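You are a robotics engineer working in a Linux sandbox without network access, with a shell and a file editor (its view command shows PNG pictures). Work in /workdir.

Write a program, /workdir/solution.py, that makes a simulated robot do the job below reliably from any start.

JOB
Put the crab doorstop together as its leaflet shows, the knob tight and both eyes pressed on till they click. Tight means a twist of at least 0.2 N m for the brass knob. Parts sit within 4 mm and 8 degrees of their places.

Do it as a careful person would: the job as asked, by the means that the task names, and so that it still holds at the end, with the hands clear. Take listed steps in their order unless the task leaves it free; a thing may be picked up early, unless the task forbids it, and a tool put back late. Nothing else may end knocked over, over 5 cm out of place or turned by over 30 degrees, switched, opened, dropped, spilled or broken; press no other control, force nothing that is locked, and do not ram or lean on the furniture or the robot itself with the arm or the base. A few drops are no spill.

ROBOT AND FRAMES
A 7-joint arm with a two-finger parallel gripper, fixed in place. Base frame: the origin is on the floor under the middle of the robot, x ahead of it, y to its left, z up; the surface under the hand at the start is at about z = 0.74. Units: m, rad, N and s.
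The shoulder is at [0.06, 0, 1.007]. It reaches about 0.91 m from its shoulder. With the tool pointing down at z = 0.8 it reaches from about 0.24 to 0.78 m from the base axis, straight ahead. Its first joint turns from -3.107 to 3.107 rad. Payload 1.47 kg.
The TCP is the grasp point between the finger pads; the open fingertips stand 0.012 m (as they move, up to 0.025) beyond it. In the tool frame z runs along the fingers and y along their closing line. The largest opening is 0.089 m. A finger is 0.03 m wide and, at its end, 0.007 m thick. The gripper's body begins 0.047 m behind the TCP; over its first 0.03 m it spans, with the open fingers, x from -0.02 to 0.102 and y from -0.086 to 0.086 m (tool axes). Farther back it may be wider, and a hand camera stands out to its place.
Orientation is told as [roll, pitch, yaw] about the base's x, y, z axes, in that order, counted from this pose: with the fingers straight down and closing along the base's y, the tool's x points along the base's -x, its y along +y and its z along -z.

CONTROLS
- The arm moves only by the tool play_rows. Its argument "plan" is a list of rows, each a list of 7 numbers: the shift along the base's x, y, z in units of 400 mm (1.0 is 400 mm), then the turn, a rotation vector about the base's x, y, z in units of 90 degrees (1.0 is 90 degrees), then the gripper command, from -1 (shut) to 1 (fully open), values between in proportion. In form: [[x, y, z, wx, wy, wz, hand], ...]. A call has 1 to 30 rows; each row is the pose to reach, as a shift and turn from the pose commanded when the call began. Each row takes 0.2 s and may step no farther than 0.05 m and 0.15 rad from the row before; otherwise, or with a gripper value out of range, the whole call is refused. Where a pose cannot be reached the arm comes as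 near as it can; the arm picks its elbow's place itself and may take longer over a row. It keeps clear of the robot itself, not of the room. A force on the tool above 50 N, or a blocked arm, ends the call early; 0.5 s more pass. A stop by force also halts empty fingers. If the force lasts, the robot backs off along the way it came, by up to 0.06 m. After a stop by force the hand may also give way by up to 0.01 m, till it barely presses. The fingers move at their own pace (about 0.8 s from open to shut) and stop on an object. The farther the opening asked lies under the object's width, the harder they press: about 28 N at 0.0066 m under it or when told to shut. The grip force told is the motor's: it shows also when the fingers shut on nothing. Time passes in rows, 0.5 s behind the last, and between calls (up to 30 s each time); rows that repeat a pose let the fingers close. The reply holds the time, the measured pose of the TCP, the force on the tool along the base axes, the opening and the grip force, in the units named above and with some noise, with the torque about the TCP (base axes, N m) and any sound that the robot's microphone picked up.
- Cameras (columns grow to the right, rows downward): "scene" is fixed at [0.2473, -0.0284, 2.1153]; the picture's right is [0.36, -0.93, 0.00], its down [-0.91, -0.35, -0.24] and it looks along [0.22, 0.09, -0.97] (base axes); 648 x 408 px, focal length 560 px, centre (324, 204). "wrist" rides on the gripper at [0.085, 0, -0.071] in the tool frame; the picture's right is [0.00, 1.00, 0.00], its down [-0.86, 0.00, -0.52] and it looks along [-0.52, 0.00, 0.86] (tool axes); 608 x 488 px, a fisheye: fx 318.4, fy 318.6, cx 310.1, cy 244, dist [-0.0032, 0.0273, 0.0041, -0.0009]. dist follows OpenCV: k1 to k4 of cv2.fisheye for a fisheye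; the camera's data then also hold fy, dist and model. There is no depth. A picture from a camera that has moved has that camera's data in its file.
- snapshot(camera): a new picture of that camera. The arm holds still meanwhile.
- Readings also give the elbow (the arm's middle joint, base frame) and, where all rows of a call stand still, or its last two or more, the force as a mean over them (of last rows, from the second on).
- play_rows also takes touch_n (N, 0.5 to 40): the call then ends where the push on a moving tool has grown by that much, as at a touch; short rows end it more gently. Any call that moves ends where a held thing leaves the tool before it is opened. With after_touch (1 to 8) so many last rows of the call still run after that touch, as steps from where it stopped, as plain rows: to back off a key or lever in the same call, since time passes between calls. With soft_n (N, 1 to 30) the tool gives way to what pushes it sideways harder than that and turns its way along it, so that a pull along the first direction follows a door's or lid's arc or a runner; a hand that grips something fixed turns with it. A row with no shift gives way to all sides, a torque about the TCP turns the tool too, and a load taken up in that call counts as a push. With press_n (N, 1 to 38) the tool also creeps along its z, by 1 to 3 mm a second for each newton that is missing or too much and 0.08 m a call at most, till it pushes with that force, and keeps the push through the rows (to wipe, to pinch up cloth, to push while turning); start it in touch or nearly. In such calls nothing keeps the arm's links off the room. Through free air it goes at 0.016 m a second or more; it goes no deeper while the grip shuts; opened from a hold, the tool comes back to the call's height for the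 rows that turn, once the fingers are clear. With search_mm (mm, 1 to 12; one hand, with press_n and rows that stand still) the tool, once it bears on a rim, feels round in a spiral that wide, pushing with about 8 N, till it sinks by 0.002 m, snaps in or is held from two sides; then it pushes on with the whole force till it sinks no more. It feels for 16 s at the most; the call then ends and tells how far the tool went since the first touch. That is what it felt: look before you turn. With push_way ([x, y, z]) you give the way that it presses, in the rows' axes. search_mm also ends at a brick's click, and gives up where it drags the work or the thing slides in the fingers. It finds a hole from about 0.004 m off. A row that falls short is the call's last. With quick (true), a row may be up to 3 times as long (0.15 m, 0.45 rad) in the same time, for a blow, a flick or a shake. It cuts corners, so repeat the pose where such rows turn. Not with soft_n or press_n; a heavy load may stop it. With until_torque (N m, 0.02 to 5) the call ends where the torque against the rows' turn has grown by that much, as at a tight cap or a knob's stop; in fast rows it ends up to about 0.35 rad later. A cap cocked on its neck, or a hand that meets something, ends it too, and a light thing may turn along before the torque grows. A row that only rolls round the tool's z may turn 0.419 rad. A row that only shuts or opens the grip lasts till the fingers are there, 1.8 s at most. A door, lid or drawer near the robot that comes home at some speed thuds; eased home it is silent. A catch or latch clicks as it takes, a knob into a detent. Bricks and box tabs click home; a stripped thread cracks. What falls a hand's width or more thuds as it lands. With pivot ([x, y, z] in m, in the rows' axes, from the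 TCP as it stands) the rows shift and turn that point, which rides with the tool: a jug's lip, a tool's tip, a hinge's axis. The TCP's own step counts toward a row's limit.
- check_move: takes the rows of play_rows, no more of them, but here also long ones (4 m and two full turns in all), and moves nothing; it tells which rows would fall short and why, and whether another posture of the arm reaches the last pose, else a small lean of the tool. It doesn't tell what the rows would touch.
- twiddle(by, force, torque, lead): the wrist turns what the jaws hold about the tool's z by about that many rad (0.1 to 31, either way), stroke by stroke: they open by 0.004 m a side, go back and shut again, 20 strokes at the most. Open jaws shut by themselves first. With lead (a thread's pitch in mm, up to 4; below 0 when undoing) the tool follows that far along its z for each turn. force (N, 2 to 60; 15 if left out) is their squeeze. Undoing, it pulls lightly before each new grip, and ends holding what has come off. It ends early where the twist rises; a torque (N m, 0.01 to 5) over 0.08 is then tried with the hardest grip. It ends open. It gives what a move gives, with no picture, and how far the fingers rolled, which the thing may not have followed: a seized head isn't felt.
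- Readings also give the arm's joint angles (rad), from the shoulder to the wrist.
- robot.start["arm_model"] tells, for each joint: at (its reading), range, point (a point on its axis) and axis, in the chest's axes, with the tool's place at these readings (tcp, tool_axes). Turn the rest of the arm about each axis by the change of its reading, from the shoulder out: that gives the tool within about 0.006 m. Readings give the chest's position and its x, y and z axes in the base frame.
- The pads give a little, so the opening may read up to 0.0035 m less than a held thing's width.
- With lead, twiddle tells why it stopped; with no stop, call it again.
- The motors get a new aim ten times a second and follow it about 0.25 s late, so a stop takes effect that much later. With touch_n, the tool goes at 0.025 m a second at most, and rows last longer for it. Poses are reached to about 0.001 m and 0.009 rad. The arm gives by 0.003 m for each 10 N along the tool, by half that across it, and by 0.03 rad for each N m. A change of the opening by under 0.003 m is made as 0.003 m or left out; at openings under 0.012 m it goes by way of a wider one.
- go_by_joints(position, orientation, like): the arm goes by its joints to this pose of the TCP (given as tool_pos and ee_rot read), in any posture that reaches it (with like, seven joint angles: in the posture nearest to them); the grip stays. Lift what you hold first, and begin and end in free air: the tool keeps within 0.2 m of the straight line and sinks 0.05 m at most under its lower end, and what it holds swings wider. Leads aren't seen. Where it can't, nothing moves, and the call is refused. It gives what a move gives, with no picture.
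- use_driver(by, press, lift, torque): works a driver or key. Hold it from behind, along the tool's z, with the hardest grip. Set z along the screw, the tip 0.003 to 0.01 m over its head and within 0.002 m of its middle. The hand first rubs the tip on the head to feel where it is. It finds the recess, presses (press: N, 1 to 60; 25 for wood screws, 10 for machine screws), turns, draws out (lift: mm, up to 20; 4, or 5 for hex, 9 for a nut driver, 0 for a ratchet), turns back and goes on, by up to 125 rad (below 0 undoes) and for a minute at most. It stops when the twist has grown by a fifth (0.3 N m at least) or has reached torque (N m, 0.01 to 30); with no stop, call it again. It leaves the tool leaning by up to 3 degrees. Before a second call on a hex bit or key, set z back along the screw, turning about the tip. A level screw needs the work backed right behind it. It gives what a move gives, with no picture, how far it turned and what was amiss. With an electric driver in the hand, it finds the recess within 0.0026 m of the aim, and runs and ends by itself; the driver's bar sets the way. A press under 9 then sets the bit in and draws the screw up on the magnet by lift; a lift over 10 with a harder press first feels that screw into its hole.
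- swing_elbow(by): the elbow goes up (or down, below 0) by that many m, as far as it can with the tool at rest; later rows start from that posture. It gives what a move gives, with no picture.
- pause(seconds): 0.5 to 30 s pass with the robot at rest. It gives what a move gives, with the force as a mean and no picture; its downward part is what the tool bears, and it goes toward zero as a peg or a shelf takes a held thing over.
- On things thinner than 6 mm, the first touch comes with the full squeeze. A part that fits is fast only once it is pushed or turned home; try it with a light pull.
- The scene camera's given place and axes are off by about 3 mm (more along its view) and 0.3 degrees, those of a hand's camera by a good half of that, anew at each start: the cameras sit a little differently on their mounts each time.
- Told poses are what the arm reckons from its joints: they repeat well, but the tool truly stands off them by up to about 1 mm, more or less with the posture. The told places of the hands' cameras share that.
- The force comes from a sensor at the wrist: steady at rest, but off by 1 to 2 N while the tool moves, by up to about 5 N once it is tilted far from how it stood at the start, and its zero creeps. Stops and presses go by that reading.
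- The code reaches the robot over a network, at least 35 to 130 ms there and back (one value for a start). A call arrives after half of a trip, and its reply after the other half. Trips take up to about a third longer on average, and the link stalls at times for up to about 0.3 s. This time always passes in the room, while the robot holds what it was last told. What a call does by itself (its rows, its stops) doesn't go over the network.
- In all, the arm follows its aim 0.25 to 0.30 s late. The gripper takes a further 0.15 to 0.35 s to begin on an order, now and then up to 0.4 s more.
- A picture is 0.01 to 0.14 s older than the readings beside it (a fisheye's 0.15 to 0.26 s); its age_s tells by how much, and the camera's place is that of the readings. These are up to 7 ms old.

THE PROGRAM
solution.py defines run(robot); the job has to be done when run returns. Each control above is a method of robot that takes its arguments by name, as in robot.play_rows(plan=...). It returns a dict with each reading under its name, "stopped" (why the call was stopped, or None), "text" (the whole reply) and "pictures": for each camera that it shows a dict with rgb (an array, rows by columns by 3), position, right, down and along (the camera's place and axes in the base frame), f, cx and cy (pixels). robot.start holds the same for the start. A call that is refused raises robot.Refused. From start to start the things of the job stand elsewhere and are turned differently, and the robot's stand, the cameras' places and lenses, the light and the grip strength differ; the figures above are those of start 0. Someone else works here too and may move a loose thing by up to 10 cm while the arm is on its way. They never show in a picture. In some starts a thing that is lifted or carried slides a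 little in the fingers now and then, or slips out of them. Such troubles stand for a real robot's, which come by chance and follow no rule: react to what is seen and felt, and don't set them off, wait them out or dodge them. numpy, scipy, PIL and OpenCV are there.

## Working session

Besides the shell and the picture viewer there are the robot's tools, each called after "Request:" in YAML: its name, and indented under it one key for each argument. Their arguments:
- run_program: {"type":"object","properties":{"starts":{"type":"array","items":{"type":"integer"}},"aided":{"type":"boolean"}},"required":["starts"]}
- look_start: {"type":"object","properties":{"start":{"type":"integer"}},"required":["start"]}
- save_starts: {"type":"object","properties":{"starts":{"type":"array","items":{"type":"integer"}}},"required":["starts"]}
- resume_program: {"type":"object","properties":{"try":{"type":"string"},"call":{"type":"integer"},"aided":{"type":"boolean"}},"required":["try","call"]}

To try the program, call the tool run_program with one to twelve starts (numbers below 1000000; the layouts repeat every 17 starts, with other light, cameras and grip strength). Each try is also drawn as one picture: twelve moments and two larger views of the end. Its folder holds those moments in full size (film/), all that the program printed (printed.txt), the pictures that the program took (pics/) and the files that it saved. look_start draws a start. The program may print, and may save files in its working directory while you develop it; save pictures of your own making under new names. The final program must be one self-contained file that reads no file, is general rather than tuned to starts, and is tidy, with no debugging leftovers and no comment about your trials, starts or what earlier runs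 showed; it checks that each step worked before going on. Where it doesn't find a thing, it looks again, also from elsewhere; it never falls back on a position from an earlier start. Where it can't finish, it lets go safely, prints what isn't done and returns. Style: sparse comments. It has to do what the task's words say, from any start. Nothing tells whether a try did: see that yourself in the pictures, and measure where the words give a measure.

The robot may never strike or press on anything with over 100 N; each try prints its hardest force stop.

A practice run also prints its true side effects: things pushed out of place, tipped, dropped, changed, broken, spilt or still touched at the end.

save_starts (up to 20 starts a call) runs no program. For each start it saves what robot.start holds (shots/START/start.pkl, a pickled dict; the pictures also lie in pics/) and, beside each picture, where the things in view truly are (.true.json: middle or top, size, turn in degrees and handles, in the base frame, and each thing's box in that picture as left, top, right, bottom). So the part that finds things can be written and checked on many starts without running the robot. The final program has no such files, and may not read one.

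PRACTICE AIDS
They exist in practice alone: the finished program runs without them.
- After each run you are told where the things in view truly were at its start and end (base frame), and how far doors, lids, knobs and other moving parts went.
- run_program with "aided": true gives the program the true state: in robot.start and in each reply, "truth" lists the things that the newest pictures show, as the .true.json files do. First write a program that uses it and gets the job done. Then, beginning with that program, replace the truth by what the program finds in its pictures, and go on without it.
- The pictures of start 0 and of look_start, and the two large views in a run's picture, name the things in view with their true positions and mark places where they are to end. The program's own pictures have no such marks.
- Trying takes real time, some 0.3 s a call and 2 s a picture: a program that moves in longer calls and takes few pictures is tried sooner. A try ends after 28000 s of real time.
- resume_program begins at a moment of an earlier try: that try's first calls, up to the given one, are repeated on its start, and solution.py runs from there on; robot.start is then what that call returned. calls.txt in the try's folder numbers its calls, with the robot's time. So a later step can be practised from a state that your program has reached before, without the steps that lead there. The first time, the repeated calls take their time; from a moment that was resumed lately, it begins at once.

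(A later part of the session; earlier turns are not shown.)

```bash
cd /workdir; ls -R runs/002_start0 | head -100; cut -c1-600 runs/002_start0/printed.txt | head -12;  grep -o "stopped.*" runs/002_start0/printed.txt | cut -c1-300; tail -1 runs/002_start0/printed.txt | cut -c1-800; head -5 runs/002_start0/calls.txt
```

```text
runs/002_start0:
calls.txt
film
film.png
log.pkl
pics
printed.txt
solution.py

runs/002_start0/film:
00_0s.png
01_7s.png
02_7s.png
03_13s.png
04_19s.png
05_25s.png
06_25s.png
07_31s.png
08_36s.png
09_42s.png
10_42s.png
11_43s.png

runs/002_start0/pics:
000_scene.json
000_scene.png
000_wrist.json
000_wrist.png
002_wrist.json
002_wrist.png
004_wrist.json
004_wrist.png
006_wrist.json
006_wrist.png
009_wrist.json
009_wrist.png
011_wrist.json
011_wrist.png
013_wrist.json
013_wrist.png
016_wrist.json
016_wrist.png
018_wrist.json
018_wrist.png
021_wrist.json
021_wrist.png
023_wrist.json
023_wrist.png
026_wrist.json
026_wrist.png
030_wrist.json
030_wrist.png
032_wrist.json
032_wrist.png
034_wrist.json
034_wrist.png
039_wrist.json
039_wrist.png
042_wrist.json
042_wrist.png
/workdir/runs/002_start0 True 3.13.15 (main, Aug  5 2026, 12:25:43) [GCC 15.3.0]
PLAY [0.5  0.04 1.  ] {} | clock: 1.4 ; tool_pos: [0.5001, 0.0405, 1.0001] ; ee_rot: [0.0, 0.002, 0.0] ; ft_force: [0.2, 0.1, 0.1] ; ft_torque: [-0.01, 0.03, 0.0] ; finger_gap: 0.0889 ; grasp_force: 0.0 ; joint angles: [-1.606, -0.918, 1.229, 1.998, 0.845, 1.56, 2.566] ; elbow: [0.117, 0.2201, 1.1989] ; joints allow a turn about the tool's z of: [0.698, -6.109] ; chest position: [0.0, -0.0, 1.007] ; chest axes: [[1.0, 0.0001, 0.0], [-0.0001, 1.0, 0.0], [0.0, 0.0, 1.0]] | stopped None []
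PLAY [0.72 0.04 1.  ] {} | clock: 3.2 ; tool_pos: [0.7198, 0.0403, 0.9991] ; ee_rot: [0.005, -0.518, -0.002] ; ft_force: [-0.5, -0.8, 0.3] ; ft_torque: [0.08, -0.04, 0.05] ; finger_gap: 0.0889 ; grasp_force: 0.0 ; joint angles: [-2.012, -0.981, 1.597, 1.682, 1.278, 1.047, 2.532] ; elbow: [0.212, 0.1979, 1.1689] ; joints allow a turn about the tool's z of: [0.524, -6.109] ; chest position: [0.0, -0.0, 1.007] ; chest axes: [[1.0, 0.0, 0.0], [0.0, 1.0, 0.0], [0.0, 0.0, 1.0]] | stopped None []
PLAY [0.76 0.12 0.96] {} | clock: 4.6 ; tool_pos: [0.7601, 0.1203, 0.959] ; ee_rot: [0.004, -0.52, -0.002] ; ft_force: [-0.6, -0.8, 0.2] ; ft_torque: [0.11, -0.06, 0.06] ; finger_gap: 0.0889 ; grasp_force: 0.1 ; joint angles: [-2.063, -1.105, 1.705, 1.492, 1.307, 1.005, 2.71] ; elbow: [0.2312, 0.209, 1.1319] ; joints allow a turn about the tool's z of: [0.349, -6.283] ; chest position: [0.0, -0.0, 1.007] ; chest axes: [[1.0, 0.0001, 0.0], [-0.0001, 1.0, 0.0], [0.0, 0.0, 1.0]] | stopped None []
PLAY [ 0.76 -0.04  0.96] {} | clock: 7.1 ; tool_pos: [0.7598, -0.04, 0.9599] ; ee_rot: [0.004, -0.52, -0.002] ; ft_force: [-0.5, -1.0, 0.2] ; ft_torque: [0.12, -0.04, 0.06] ; finger_gap: 0.0889 ; grasp_force: 0.1 ; joint angles: [-2.299, -1.026, 1.744, 1.545, 1.361, 1.028, 2.409] ; elbow: [0.2682, 0.156, 1.1511] ; joints allow a turn about the tool's z of: [0.524, -5.934] ; chest position: [0.0, -0.0, 1.007] ; chest axes: [[1.0, 0.0, 0.0], [0.0, 1.0, 0.0], [0.0, 0.0, 1.0]] | stopped None []
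PLAY [0.72 0.04 0.87] {} | clock: 9.5 ; tool_pos: [0.7201, 0.0401, 0.8705] ; ee_rot: [0.002, 0.002, -0.003] ; ft_force: [0.1, 0.1, 0.2] ; ft_torque: [-0.01, 0.01, 0.0] ; finger_gap: 0.0889 ; grasp_force: 0.1 ; joint angles: [-2.456, -1.173, 1.85, 1.15, 1.096, 1.499, 2.754] ; elbow: [0.3051, 0.1349, 1.1068] ; joints allow a turn about the tool's z of: [0.349, -6.109] ; chest position: [0.0, -0.0, 1.007] ; chest axes: [[1.0, 0.0, 0.0], [0.0, 1.0, 0.0], [0.0, 0.0, 1.0]] | stopped None []
PLAY [0.7  0.04 0.84] {} | clock: 10.5 ; tool_pos: [0.6998, 0.0398, 0.84] ; ee_rot: [0.003, 0.0, -0.003] ; ft_force: [0.0, -0.1, 0.0] ; ft_torque: [0.01, 0.0, 0.01] ; finger_gap: 0.0889 ; grasp_force: 0.0 ; joint angles: [-2.36, -1.18, 1.848, 1.321, 1.121, 1.421, 2.695] ; elbow: [0.2921, 0.159, 1.1052] ; joints allow a turn about the tool's z of: [0.349, -6.109] ; chest position: [0.0, -0.0, 1.007] ; chest axes: [[1.0, 0.0, 0.0], [0.0, 1.0, 0.0], [0.0, 0.0, 1.0]] | stopped None []
PLAY [0.72 0.04 0.87] {} | clock: 13.0 ; tool_pos: [0.7198, 0.0397, 0.8701] ; ee_rot: [0.002, 0.002, 1.051] ; ft_force: [0.0, 0.1, 0.0] ; ft_torque: [-0.02, 0.0, 0.0] ; finger_gap: 0.0889 ; grasp_force: 0.1 ; joint angles: [-2.473, -1.124, 1.934, 1.155, 1.012, 1.454, 1.723] ; elbow: [0.3039, 0.1302, 1.1171] ; joints allow a turn about the tool's z of: [1.396, -5.061] ; chest position: [0.0, -0.0, 1.007] ; chest axes: [[1.0, 0.0, 0.0], [0.0, 1.0, 0.0], [0.0, 0.0, 1.0]] | stopped None []
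PLAY [0.72 0.04 0.87] {} | clock: 15.8 ; tool_pos: [0.7194, 0.0397, 0.8703] ; ee_rot: [-0.004, -0.002, -0.37] ; ft_force: [0.3, -0.1, 0.1] ; ft_torque: [0.0, 0.05, 0.0] ; finger_gap: 0.0889 ; grasp_force: 0.2 ; joint angles: [-2.44, -1.475, 1.384, 1.138, 1.557, 1.778, 3.065] ; elbow: [0.3149, 0.1481, 1.0449] ; out of reach, approached as far as the arm can: row 11 (row 11: joint 7 at its end (1 is at the shoulder); short by 0.0 m and 0.122 rad) ; joints allow a turn about the tool's z of: [0.0, -6.109] ; chest position: [0.0, -0.0, 1.007] ; chest axes: [[1.0, 0.0001, 0.0], [-0.0001, 1.0, 0.0],
PLAY [ 0.61 -0.2   0.85] {} | clock: 18.8 ; tool_pos: [0.6101, -0.1998, 0.8504] ; ee_rot: [0.002, -0.004, 1.117] ; ft_force: [0.1, 0.1, 0.1] ; ft_torque: [-0.02, 0.02, 0.0] ; finger_gap: 0.0889 ; grasp_force: 0.0 ; joint angles: [-2.567, -1.506, 1.4, 1.599, 1.503, 1.742, 0.988] ; elbow: [0.333, 0.1149, 1.035] ; joints allow a turn about the tool's z of: [1.92, -4.014] ; chest position: [0.0, -0.0, 1.007] ; chest axes: [[1.0, -0.0001, 0.0], [0.0001, 1.0, 0.0], [0.0, 0.0, 1.0]] | stopped None []
PLAY [ 0.61 -0.2   0.85] {} | clock: 21.1 ; tool_pos: [0.6098, -0.1999, 0.8501] ; ee_rot: [0.002, -0.002, 0.157] ; ft_force: [0.1, 0.0, 0.1] ; ft_torque: [0.01, 0.02, 0.0] ; finger_gap: 0.0889 ; grasp_force: 0.1 ; joint angles: [-2.564, -1.504, 1.403, 1.602, 1.501, 1.737, 1.948] ; elbow: [0.333, 0.116, 1.035] ; joints allow a turn about the tool's z of: [1.047, -5.061] ; chest position: [0.0, -0.0, 1.007] ; chest axes: [[1.0, 0.0, 0.0], [0.0, 1.0, 0.0], [0.0, 0.0, 1.0]] | stopped None []
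PLAY [ 0.59 -0.26  0.84] {} | clock: 25.3 ; tool_pos: [0.59, -0.26, 0.8404] ; ee_rot: [0.002, -0.001, 2.429] ; ft_force: [0.0, 0.1, 0.2] ; ft_torque: [-0.01, 0.0, 0.0] ; finger_gap: 0.0889 ; grasp_force: 0.0 ; joint angles: [-2.681, -1.489, 1.443, 1.581, 1.485, 1.698, -0.419] ; elbow: [0.3439, 0.083, 1.0381] ; joints allow a turn about the tool's z of: [3.316, -2.618] ; chest position: [0.0, -0.0, 1.007] ; chest axes: [[1.0, 0.0, 0.0], [0.0, 1.0, 0.0], [0.0, 0.0, 1.0]] | stopped None []
stopped None []
stopped None []
stopped None []
stopped None []
stopped None []
stopped None []
stopped None []
stopped None []
stopped None []
stopped None []
stopped None []
stopped None []
stopped None []
stopped None []
stopped None []
stopped None []
stopped None []
stopped None []
stopped None []
stopped': None, 'text': 'would fall short: row 1 (row 1: the arm is stretched; short by 0.067 m and 0.0 rad; no clear posture reaches the last pose from here; it does with the tool turned by [0.087, -0.524, -0.035] rad about the base axes)', 'would fall short': 'row 1 (row 1: the arm is stretched; s
{'stopped': None, 'text': 'would fall short: row 1 (row 1: the arm is stretched; short by 0.067 m and 0.0 rad; no clear posture reaches the last pose from here; it does with the tool turned by [0.087, -0.524, -0.035] rad about the base axes)', 'would fall short': 'row 1 (row 1: the arm is stretched; short by 0.067 m and 0.0 rad; no clear posture reaches the last pose from here; it does with the tool turned by [0.087, -0.524, -0.035] rad about the base axes)', 'truth': [{'name': 'walking leg', 'centre': [0.557, 0.413, 0.775], 'size': [0.093, 0.016, 0.058], 'yaw': -163.0, 'tilt': 0, 'foot_top_z': [0.746, 0.803]}, {'name': 'swimming paddle', 'centre': [0.569, 0.38, 0.769], 'size': [0.09, 0.016, 0.046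], 'yaw': -163.0, 'tilt': 0, 'foot_top_z': [0.746, 0.791]}, {'name': 'walking leg', 'centre': 
1 1.4 s play_rows
2 1.4 s snapshot
3 3.2 s play_rows
4 3.2 s snapshot
5 4.6 s play_rows
```

View /workdir/runs/002_start0/film.png

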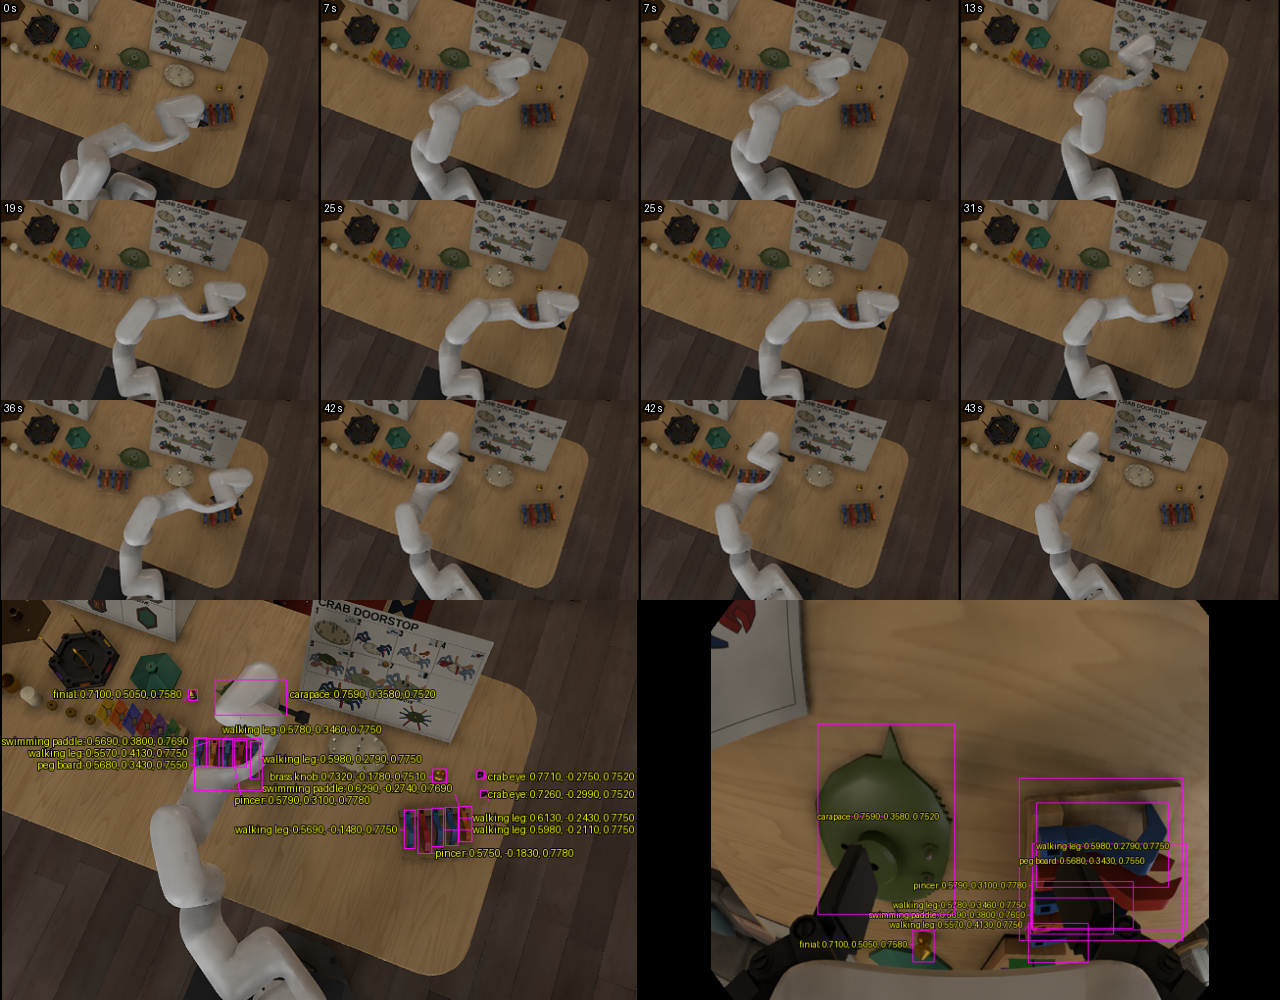

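```bash
cd /workdir; cat > dev/mont.py <<'EOF'
import sys,cv2,numpy as np
def mont(ims,out,cols=2,scale=1):
    ims=[cv2.resize(i,None,fx=scale,fy=scale,interpolation=cv2.INTER_CUBIC if scale>=1 else cv2.INTER_AREA) for i in ims]
    h=max(i.shape[0] for i in ims); w=max(i.shape[1] for i in ims)
    ims=[cv2.copyMakeBorder(i,0,h-i.shape[0],0,w-i.shape[1],cv2.BORDER_CONSTANT) for i in ims]
    while len(ims)%cols: ims.append(ims[0]*0)
    cv2.imwrite(out,np.vstack([np.hstack(ims[k:k+cols]) for k in range(0,len(ims),cols)]))
if __name__=='__main__':
    out,cols,scale=sys.argv[1],int(sys.argv[2]),float(sys.argv[3])
    mont([cv2.imread(f) for f in sys.argv[4:]],out,cols,scale)
EOF
python3 - <<'EOF'
import cv2,sys,numpy as np
sys.path.insert(0,'dev')
from mont import mont
P='runs/002_start0/pics/%03d_wrist.png'
g=lambda i: (255*(cv2.imread(P%i)/255.)**0.75).astype(np.uint8)
mont([g(i)[::-1,::-1] for i in (6,9)],'v/a.png',2,1.6)
mont([g(i) for i in (11,13,16,18)],'v/b.png',2,1.3)
mont([g(i) for i in (21,23,26,30,32,34)],'v/c.png',3,1)
EOF
```

```text
(no output)
```

View /workdir/v/a.png

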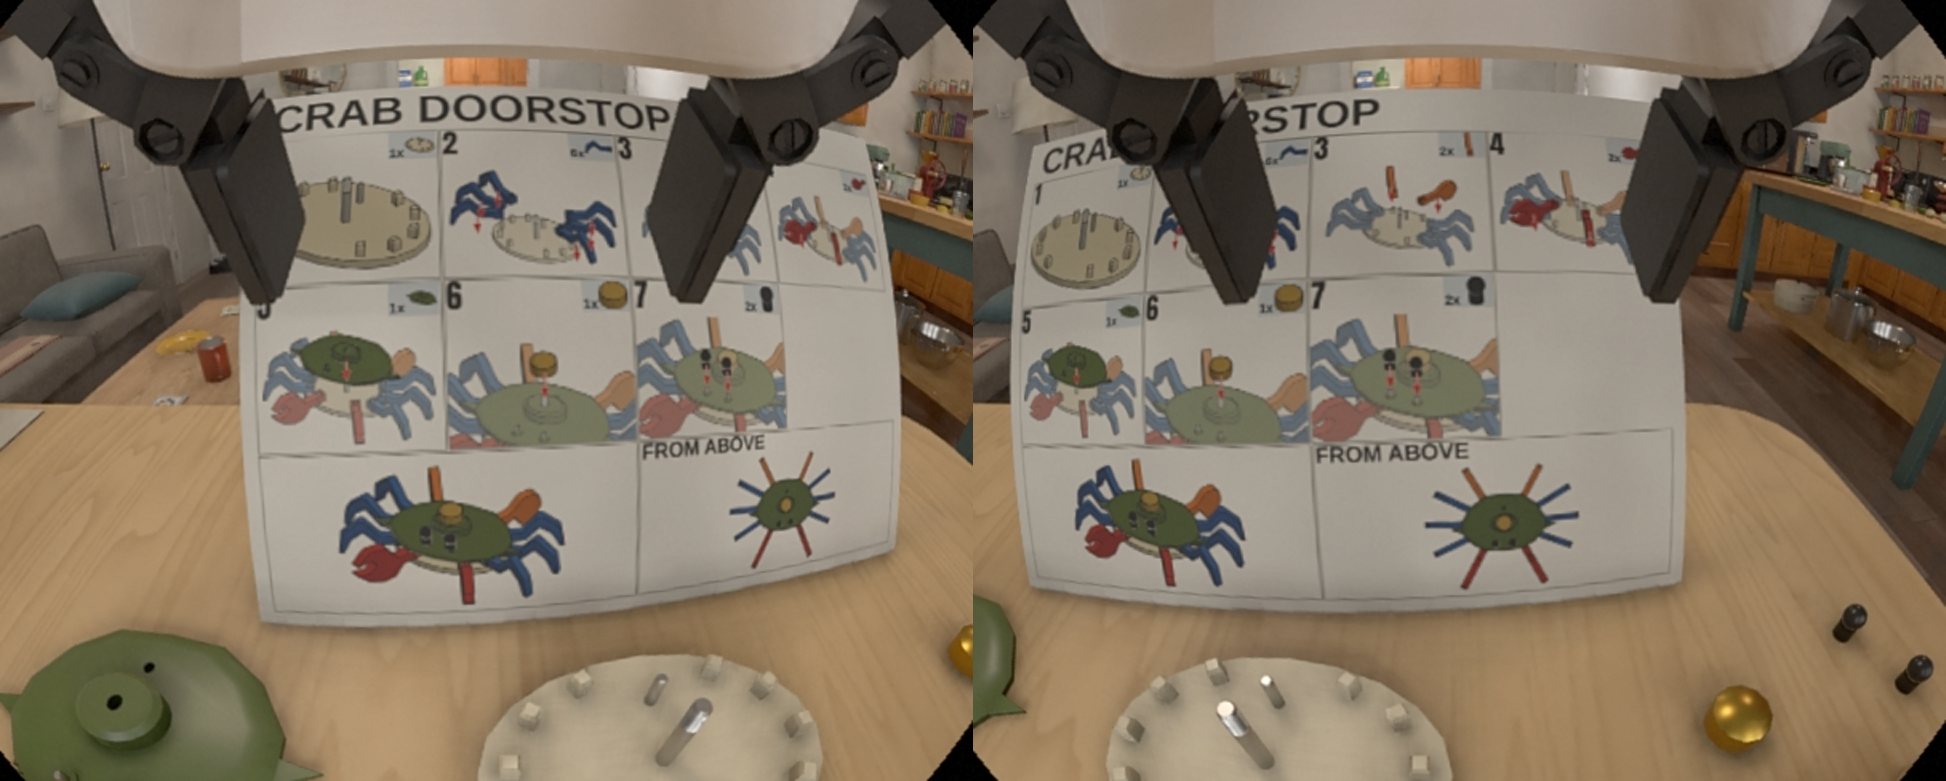

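View /workdir/v/b.png

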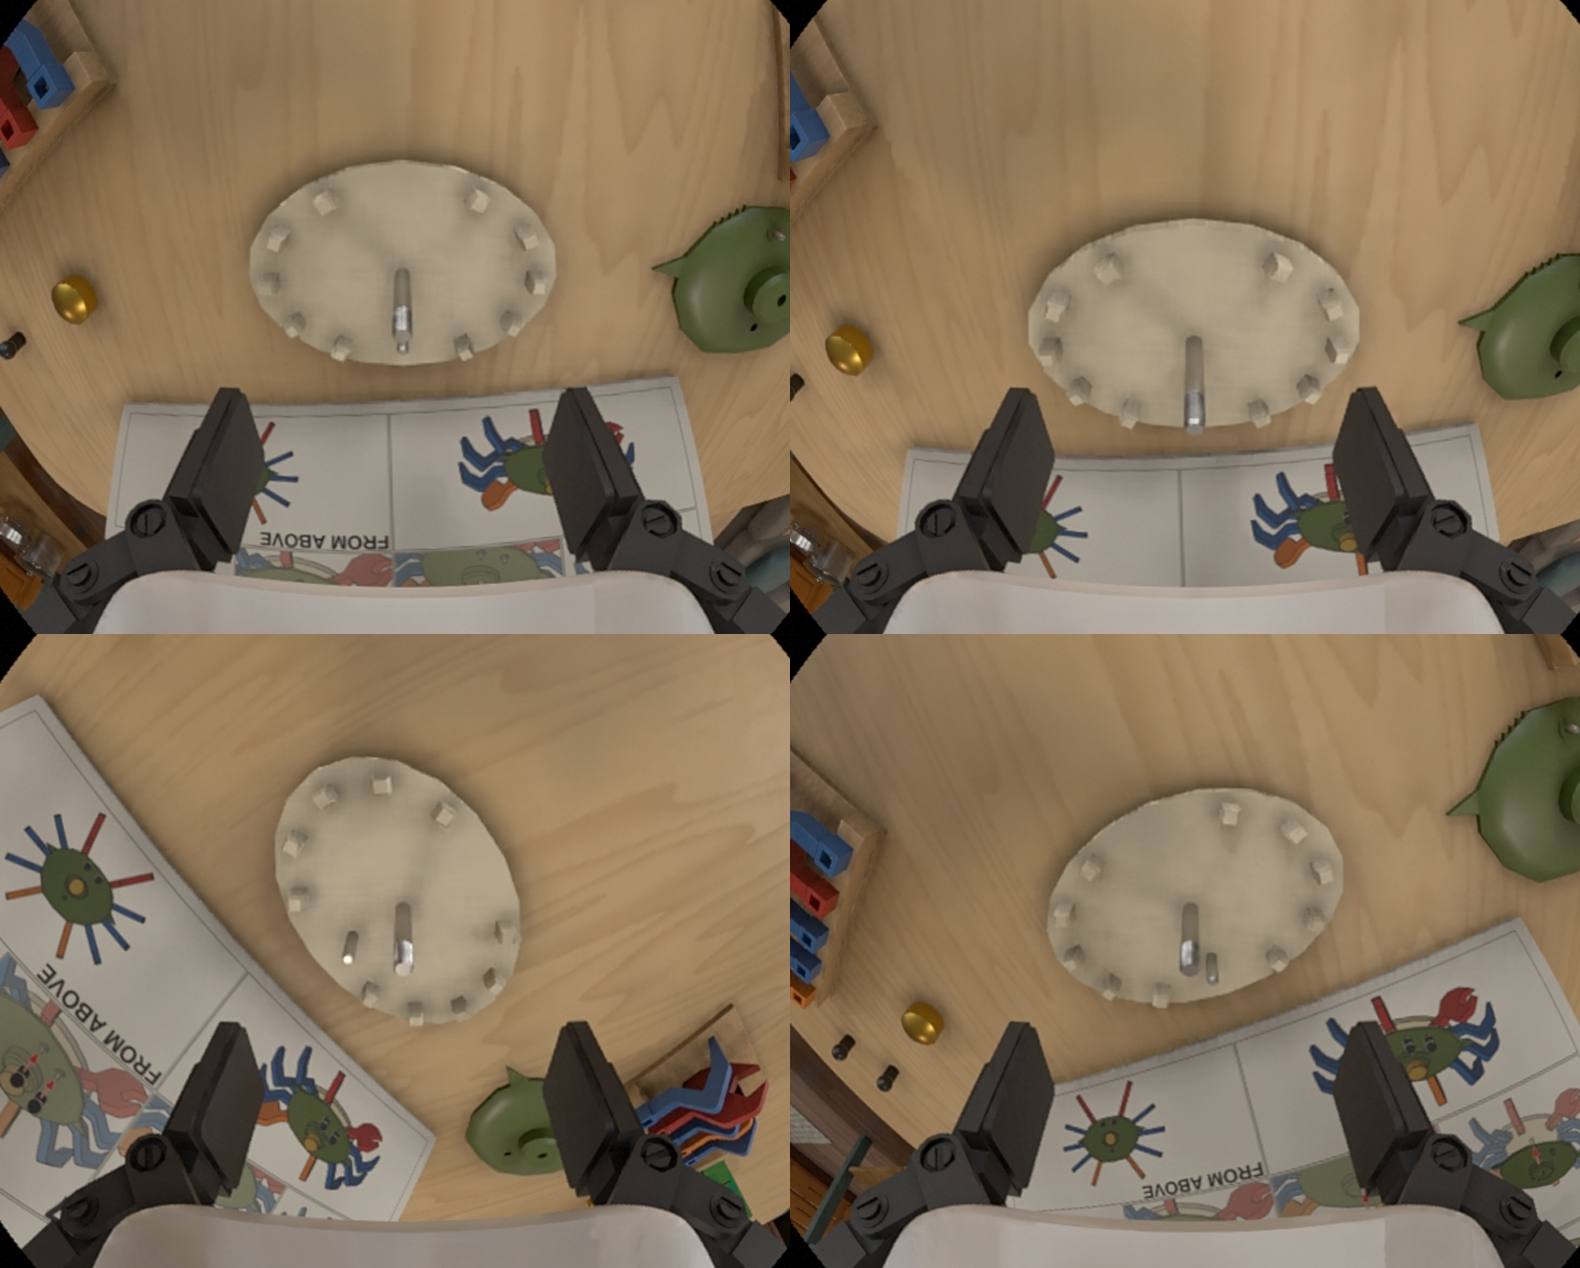

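View /workdir/v/c.png

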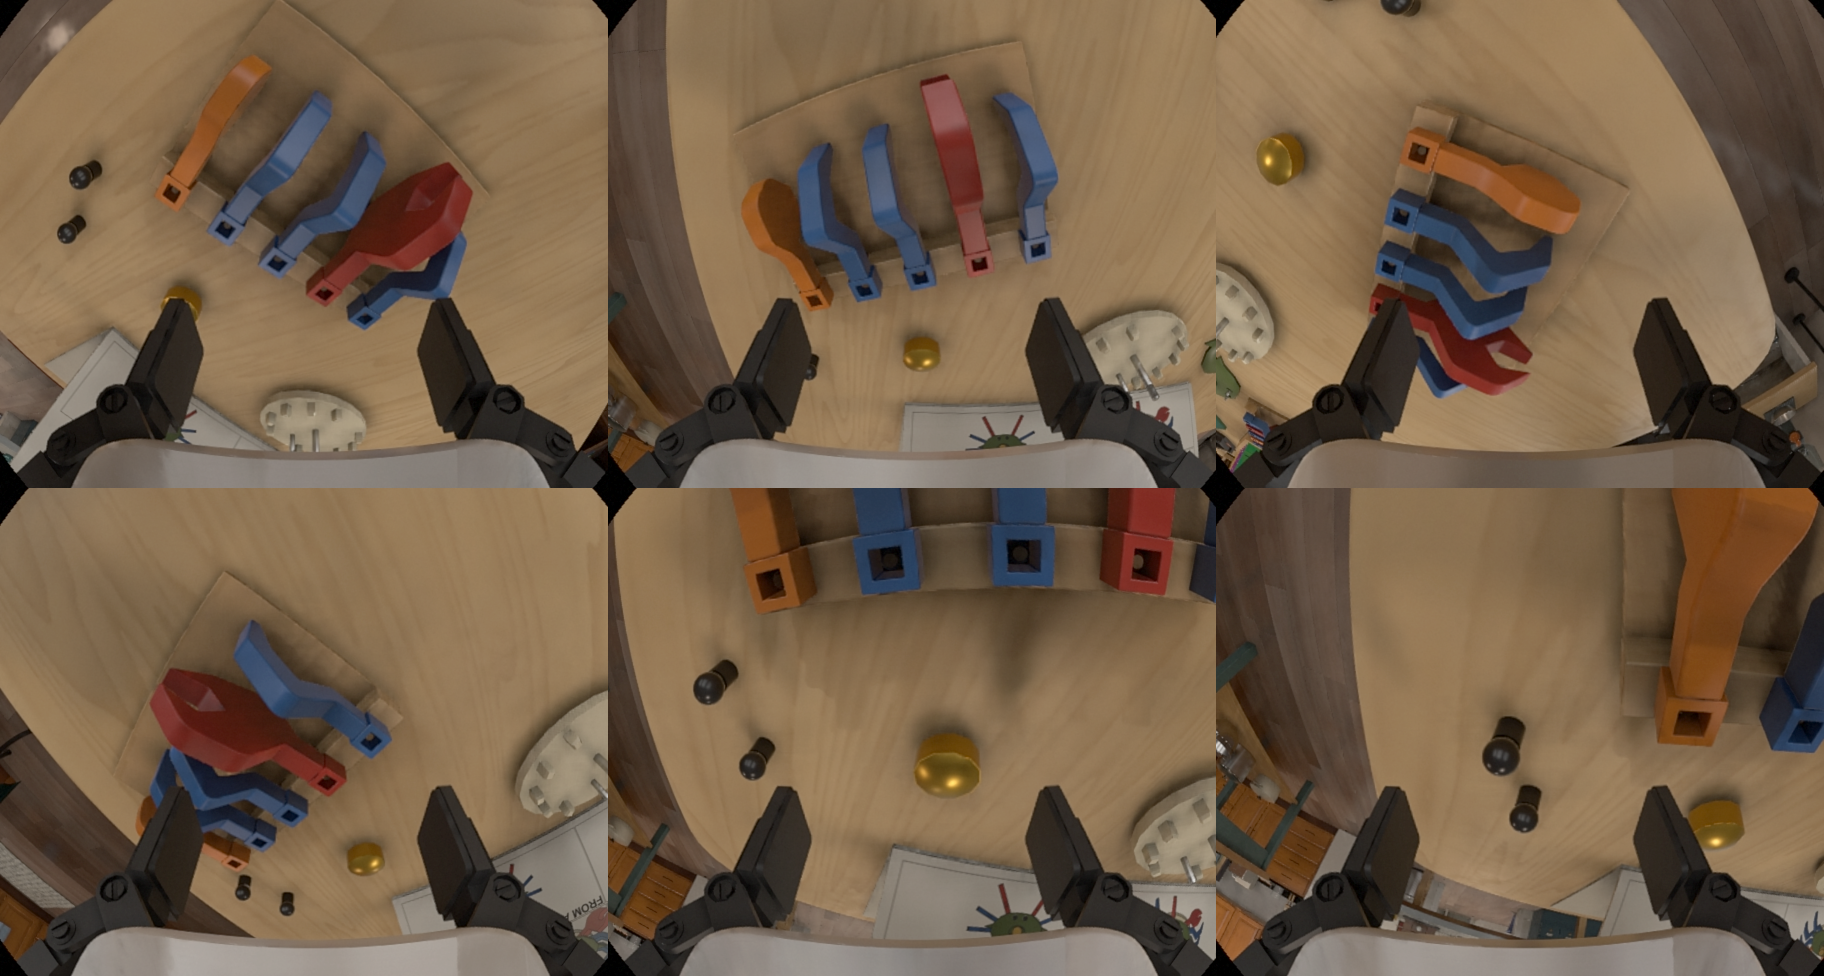

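```bash
cd /workdir; cat > dev/base0.py <<'EOF'
import math, pickle, time
import numpy as np, cv2
from scipy.spatial.transform import Rotation as Rot
np.set_printoptions(precision=4, suppress=True, linewidth=200)
R0 = np.diag([-1., 1., -1.])
D=math.pi/180
def ori(yaw=0., lean=0., az=0.):
    return Rot.from_rotvec(np.array([math.sin(az*D),-math.cos(az*D),0])*lean*D).as_matrix() @ Rot.from_euler('z', yaw*D).as_matrix() @ R0
def rot_of(r):
    return Rot.from_euler('xyz', r['ee_rot']).as_matrix() @ R0
def brief(r):
    skip=('elbow','chest','joints allow','joint angles')
    return ' ; '.join(l for l in r['text'].split('\n') if not l.startswith(skip))
class Arm:
    def __init__(s, robot):
        s.robot = robot; s.r = robot.start; s.g = 1.0; s.sync(); s.log=[]; s.yaw=0; s.lean=0; s.az=0
    def sync(s):
        s.p = np.array(s.r['tool_pos']); s.R = rot_of(s.r)
    def home(s):
        s.r=s.robot.go_by_joints(position=[0.45,0,1.0],orientation=[0,0,math.pi],like=[0,-0.3,0,1.9,0,1.3,0])
        print('HOME',s.r['text'].replace('\n',' ; '))
        s.p=np.array([0.45,0,1.0]); s.R=ori(180); s.yaw=180
    def rows(s,q,yaw,lean,az,g, step=0.045, astep=0.14):
        n=max(1,math.ceil(np.linalg.norm(q-s.p)/step),math.ceil((abs(yaw-s.yaw)+abs(lean-s.lean)+abs(az-s.az)*max(abs(lean),abs(s.lean))*D)*D/astep))
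        f=lambda a,b,i:a+(b-a)*i/n
        return [(f(s.p,q,i),ori(f(s.yaw,yaw,i),f(s.lean,lean,i),f(s.az,az,i)),g) for i in range(1,n+1)]
    def play(s, rows, **kw):
        N=30 if kw else 20
        for k in range(0,len(rows),N):
            ch=rows[k:k+N]
            plan=[[*map(float,(q-s.p)/0.4),*map(float,Rot.from_matrix(Q@s.R.T).as_rotvec()/(math.pi/2)),float(h)] for q,Q,h in ch]
            s.r=s.robot.play_rows(plan=plan,**kw)
            s.p,s.R,s.g=ch[-1]
            print('PLAY',s.p,kw,'|',brief(s.r),'|',s.r['stopped'],s.r['joint angles'])
            if s.r['stopped']:
                s.sync(); break
        return s.r
    def go(s,p=None,yaw=None,lean=None,az=None,g=None,step=0.045,astep=0.14,hold=0,**kw):
        p=s.p if p is None else np.array(p,float)
        yaw=s.yaw if yaw is None else yaw; lean=s.lean if lean is None else lean; az=s.az if az is None else az; g=s.g if g is None else g
        rows=s.rows(p,yaw,lean,az,g,step,astep)
        s.yaw,s.lean,s.az=yaw,lean,az
        return s.play(rows+[rows[-1]]*hold,**kw)
    def snap(s,tag='',cam='wrist'):
        r=s.robot.snapshot(camera=cam)
        s.log.append((tag,cam,r))
        pickle.dump(s.log,open('log.pkl','wb'))
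        return r
def u(a): return np.array([math.cos(a*D),math.sin(a*D),0])
EOF
cat > dev/e2.py <<'EOF'
def run(robot):
    a=Arm(robot); a.home(); a.snap('scene','scene')
    for r in (0.76,0.77,0.78,0.79):
        print(r,robot.check_move(plan=[[(r-0.45)/0.4,0,(0.77-1.0)/0.4,0,0,0,1]])['text'][:200])
    C=np.array([0.72,0.04,0])
    for yaw in (180,135,90,45,25,225,270,315,335):
        d=0.03 if abs(yaw-180)<100 else 0.02
        a.go(C+u(yaw)*d+[0,0,0.835],yaw,hold=1); a.snap('belly')
    for yaw in (295,270,245,210,150,115,90,65):
        d=0.11 if abs(yaw-180)<100 else 0.09
        a.go(C+u(yaw)*d+[0,0,0.835],yaw)
        a.go(C+u(yaw)*d+[0,0,0.79],yaw,hold=1); a.snap('bellyclose')
        a.go(C+u(yaw)*d+[0,0,0.835],yaw)
    a.go([0.6,0.0,0.9],205)
    B=np.array([0.598,-0.211,0])
    for dy in (0.07,0.035,0,-0.035,-0.07):
        a.go(B+u(115)*dy+u(205)*0.02+[0,0,0.835],205,hold=1); a.snap('board')
    a.go(B+u(205)*-0.02+[0,0,0.835],205,hold=1); a.snap('board')
    a.go(B+u(115)*0.07+[0,0,0.835],295,hold=1); a.snap('boardside')
    a.go(B+u(115)*0.11+[0,0,0.82],295,hold=1); a.snap('boardside')
    a.go(B+u(115)*0.11+[0,0,0.84],115)
    a.go(B-u(115)*0.07+[0,0,0.84],115,hold=1); a.snap('boardside')
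    a.go(B-u(115)*0.11+[0,0,0.82],115,hold=1); a.snap('boardside')
    a.go(B+[0,0,0.84],25,hold=1); a.snap('board')
    a.go([0.5,0,0.95],180)
    for g in (0.5,0,-0.4,-0.5,-0.6,-0.7,-1,1):
        a.go(g=g,hold=3); a.snap('grip')
EOF
cat dev/base0.py dev/e2.py > solution.py
```

```text
(no output)
```

Request:
run_program:
  starts: [0]

```text
start 0: the program ran to its end; ended at 111 s after 99 calls; force stops 0; side effects: none; picture: runs/003_start0/film.png
truly, at the start (base frame, m): walking leg middle [0.557, 0.413, 0.775], turned -163.0 degrees; swimming paddle middle [0.569, 0.38, 0.769], turned -163.0 degrees; walking leg middle [0.578, 0.346, 0.775], turned -163.0 degrees; pincer middle [0.579, 0.31, 0.778], turned -163.0 degrees; walking leg middle [0.598, 0.279, 0.775], turned -163.0 degrees; walking leg middle [0.569, -0.148, 0.775], turned -155.0 degrees; pincer middle [0.575, -0.183, 0.778], turned -155.0 degrees; walking leg middle [0.598, -0.211, 0.775], turned -155.0 degrees; walking leg middle [0.613, -0.243, 0.775], turned -155.0 degrees; swimming paddle middle [0.629, -0.274, 0.769], turned -155.0 degrees; carapace middle [0.728, 0.292, 0.752], turned -89.0 degrees; brass knob middle [0.732, -0.178, 0.751], turned -108.0 degrees; crab eye middle [0.771, -0.275, 0.752], turned -86.0 degrees; crab eye middle [0.726, -0.299, 0.752], turned -117.0 degrees; peg board middle [0.588, -0.216, 0.755], turned -65.0 degrees; crab belly middle [0.72, 0.04, 0.775], turned -90.0 degrees
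truly, at the end (base frame, m): walking leg middle [0.557, 0.413, 0.775], turned -163.0 degrees; swimming paddle middle [0.569, 0.38, 0.769], turned -163.0 degrees; walking leg middle [0.578, 0.346, 0.775], turned -163.0 degrees; pincer middle [0.579, 0.31, 0.778], turned -163.0 degrees; walking leg middle [0.598, 0.279, 0.775], turned -163.0 degrees; walking leg middle [0.569, -0.148, 0.775], turned -155.0 degrees; pincer middle [0.575, -0.183, 0.778], turned -155.0 degrees; walking leg middle [0.598, -0.211, 0.775], turned -155.0 degrees; walking leg middle [0.613, -0.243, 0.775], turned -155.0 degrees; swimming paddle middle [0.629, -0.274, 0.769], turned -155.0 degrees; carapace middle [0.728, 0.292, 0.752], turned -89.0 degrees; brass knob middle [0.732, -0.178, 0.751], turned -108.0 degrees; crab eye middle [0.771, -0.275, 0.752], turned -86.0 degrees; crab eye middle [0.726, -0.299, 0.752], turned -117.0 degrees; crab belly middle [0.72, 0.04, 0.775], turned -90.0 degrees; peg board middle [0.588, -0.216, 0.755], turned -65.0 degrees
0.0, -0.02, 0.0] ; finger_gap: 0.0889 ; grasp_force: 0.1 | None [0.141, -0.08, -0.138, 2.182, -0.012, 1.037, 0.012]
PLAY [0.5  0.   0.95] {} | clock: 97.4 ; tool_pos: [0.5002, 0.0004, 0.9501] ; ee_rot: [0.0, 0.003, 3.14] ; ft_force: [-0.1, 0.0, 0.3] ; mean force: [-0.04, 0.06, 0.15] ; ft_torque: [0.0, 0.0, 0.0] ; finger_gap: 0.0668 ; grasp_force: 0.2 | None [0.141, -0.08, -0.138, 2.182, -0.012, 1.037, 0.012]
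PLAY [0.5  0.   0.95] {} | clock: 99.2 ; tool_pos: [0.5002, 0.0004, 0.9501] ; ee_rot: [0.0, 0.003, 3.14] ; ft_force: [-0.1, -0.1, 0.2] ; mean force: [-0.04, 0.08, 0.18] ; ft_torque: [0.01, -0.01, 0.0] ; finger_gap: 0.0448 ; grasp_force: 0.2 | None [0.141, -0.08, -0.138, 2.182, -0.012, 1.037, 0.012]
PLAY [0.5  0.   0.95] {} | clock: 101.1 ; tool_pos: [0.5002, 0.0004, 0.9501] ; ee_rot: [0.0, 0.003, 3.14] ; ft_force: [0.0, 0.1, 0.2] ; mean force: [-0.05, 0.08, 0.19] ; ft_torque: [-0.02, 0.01, 0.0] ; finger_gap: 0.0269 ; grasp_force: 0.0 | None [0.141, -0.08, -0.138, 2.182, -0.012, 1.037, 0.012]
PLAY [0.5  0.   0.95] {} | clock: 102.9 ; tool_pos: [0.5002, 0.0004, 0.9501] ; ee_rot: [0.0, 0.003, 3.14] ; ft_force: [0.0, 0.1, 0.1] ; mean force: [-0.05, 0.08, 0.19] ; ft_torque: [-0.02, 0.01, 0.0] ; finger_gap: 0.022 ; grasp_force: 0.0 | None [0.141, -0.08, -0.138, 2.182, -0.012, 1.037, 0.012]
PLAY [0.5  0.   0.95] {} | clock: 104.6 ; tool_pos: [0.5002, 0.0004, 0.9501] ; ee_rot: [0.0, 0.003, 3.14] ; ft_force: [-0.1, 0.1, 0.3] ; mean force: [-0.05, 0.08, 0.21] ; ft_torque: [-0.01, 0.0, 0.0] ; finger_gap: 0.0178 ; grasp_force: 0.0 | None [0.141, -0.08, -0.138, 2.182, -0.012, 1.037, 0.012]
PLAY [0.5  0.   0.95] {} | clock: 106.5 ; tool_pos: [0.5002, 0.0004, 0.9501] ; ee_rot: [0.0, 0.003, 3.14] ; ft_force: [-0.1, 0.0, 0.1] ; mean force: [-0.06, 0.08, 0.2] ; ft_torque: [-0.01, 0.0, 0.0] ; finger_gap: 0.0129 ; grasp_force: 0.0 | None [0.141, -0.08, -0.138, 2.182, -0.012, 1.037, 0.012]
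PLAY [0.5  0.   0.95] {} | clock: 108.5 ; tool_pos: [0.5002, 0.0004, 0.9501] ; ee_rot: [0.0, 0.003, 3.14] ; ft_force: [-0.1, 0.0, 0.2] ; mean force: [-0.07, 0.08, 0.19] ; ft_torque: [-0.01, 0.0, 0.0] ; finger_gap: 0.0 ; grasp_force: 22.5 | None [0.141, -0.08, -0.138, 2.182, -0.012, 1.037, 0.012]
PLAY [0.5  0.   0.95] {} | clock: 111.1 ; tool_pos: [0.5002, 0.0004, 0.9501] ; ee_rot: [0.0, 0.003, 3.14] ; ft_force: [0.0, 0.0, 0.3] ; mean force: [-0.07, 0.08, 0.22] ; ft_torque: [0.0, 0.01, 0.0] ; finger_gap: 0.0886 ; grasp_force: 0.1 | None [0.141, -0.08, -0.138, 2.182, -0.012, 1.037, 0.012]
```

```bash
cd /workdir; head -6 runs/003_start0/printed.txt | cut -c1-400; grep -E "reach" runs/003_start0/printed.txt | cut -c1-500 | tail -5; python3 - <<'EOF'
import cv2,sys,numpy as np,pickle
sys.path.insert(0,'dev')
from mont import mont
L=pickle.load(open('runs/003_start0/log.pkl','rb'))
print([t for t,_,_ in L]); r=L[3][2]; print({k:v for k,v in r['pictures']['wrist'].items() if k!='rgb'}); print(r['text'])
g=lambda r: (255*(r['pictures']['wrist']['rgb'][...,::-1]/255.)**0.75).astype(np.uint8)
mont([g(r) for t,c,r in L if t=='bellyclose'][:4],'v/a.png',2,1.4)
mont([g(r) for t,c,r in L if t=='boardside']+[g(r) for t,c,r in L if t=='board'][1:6:4],'v/b.png',3,1.1)
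EOF
```

```text
HOME clock: 3.4 ; tool_pos: [0.4502, 0.0004, 0.9998] ; ee_rot: [0.002, 0.002, -3.14] ; ft_force: [0.2, -0.1, 0.1] ; ft_torque: [0.01, 0.04, 0.0] ; finger_gap: 0.0889 ; grasp_force: 0.1 ; joint angles: [-0.014, -0.288, 0.014, 2.243, 0.002, 1.185, -0.002] ; elbow: [0.027, 0.0009, 1.3029] ; chest position: [0.0, -0.0, 1.007] ; chest axes: [[1.0, 0.0, 0.0], [0.0, 1.0, 0.0], [0.0, 0.0, 1.0]]
0.76 every row is in reach
0.77 every row is in reach
0.78 every row is in reach
0.79 would fall short: row 1 (row 1: the arm is stretched; short by 0.006 m and 0.0 rad; no clear posture reaches the last pose from here; it does with the tool turned by [0.0, -0.262, 0.0] rad about the b
PLAY [0.69  0.04  0.835] {} | clock: 6.0 ; tool_pos: [0.6899, 0.0399, 0.8349] ; ee_rot: [0.002, 0.002, 3.141] ; ft_force: [0.1, 0.1, 0.4] ; ft_torque: [-0.02, 0.01, 0.0] ; finger_gap: 0.0889 ; grasp_force: 0.0 | None [0.037, 0.679, 0.037, 1.466, -0.03, 0.995, 0.082]
0.76 every row is in reach
0.77 every row is in reach
0.78 every row is in reach
0.79 would fall short: row 1 (row 1: the arm is stretched; short by 0.006 m and 0.0 rad; no clear posture reaches the last pose from here; it does with the tool turned by [0.0, -0.262, 0.0] rad about the b
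['scene', 'belly', 'belly', 'belly', 'belly', 'belly', 'belly', 'belly', 'belly', 'belly', 'bellyclose', 'bellyclose', 'bellyclose', 'bellyclose', 'bellyclose', 'bellyclose', 'bellyclose', 'bellyclose', 'board', 'board', 'board', 'board', 'board', 'board', 'boardside', 'boardside', 'boardside', 'boardside', 'board', 'grip', 'grip', 'grip', 'grip', 'grip', 'grip', 'grip', 'grip']
{'position': array([ 0.7201, -0.015 ,  0.9057]), 'right': array([-1.   ,  0.001,  0.   ]), 'down': array([8.000e-04, 8.562e-01, 5.167e-01]), 'along': array([ 5.000e-04,  5.167e-01, -8.562e-01]), 'f': 318.4, 'cx': 310.1, 'cy': 244.0, 'fy': 318.6, 'dist': array([-0.0032,  0.0273,  0.0041, -0.0009]), 'model': 'fisheye', 'age_s': 0.221}
taken
```

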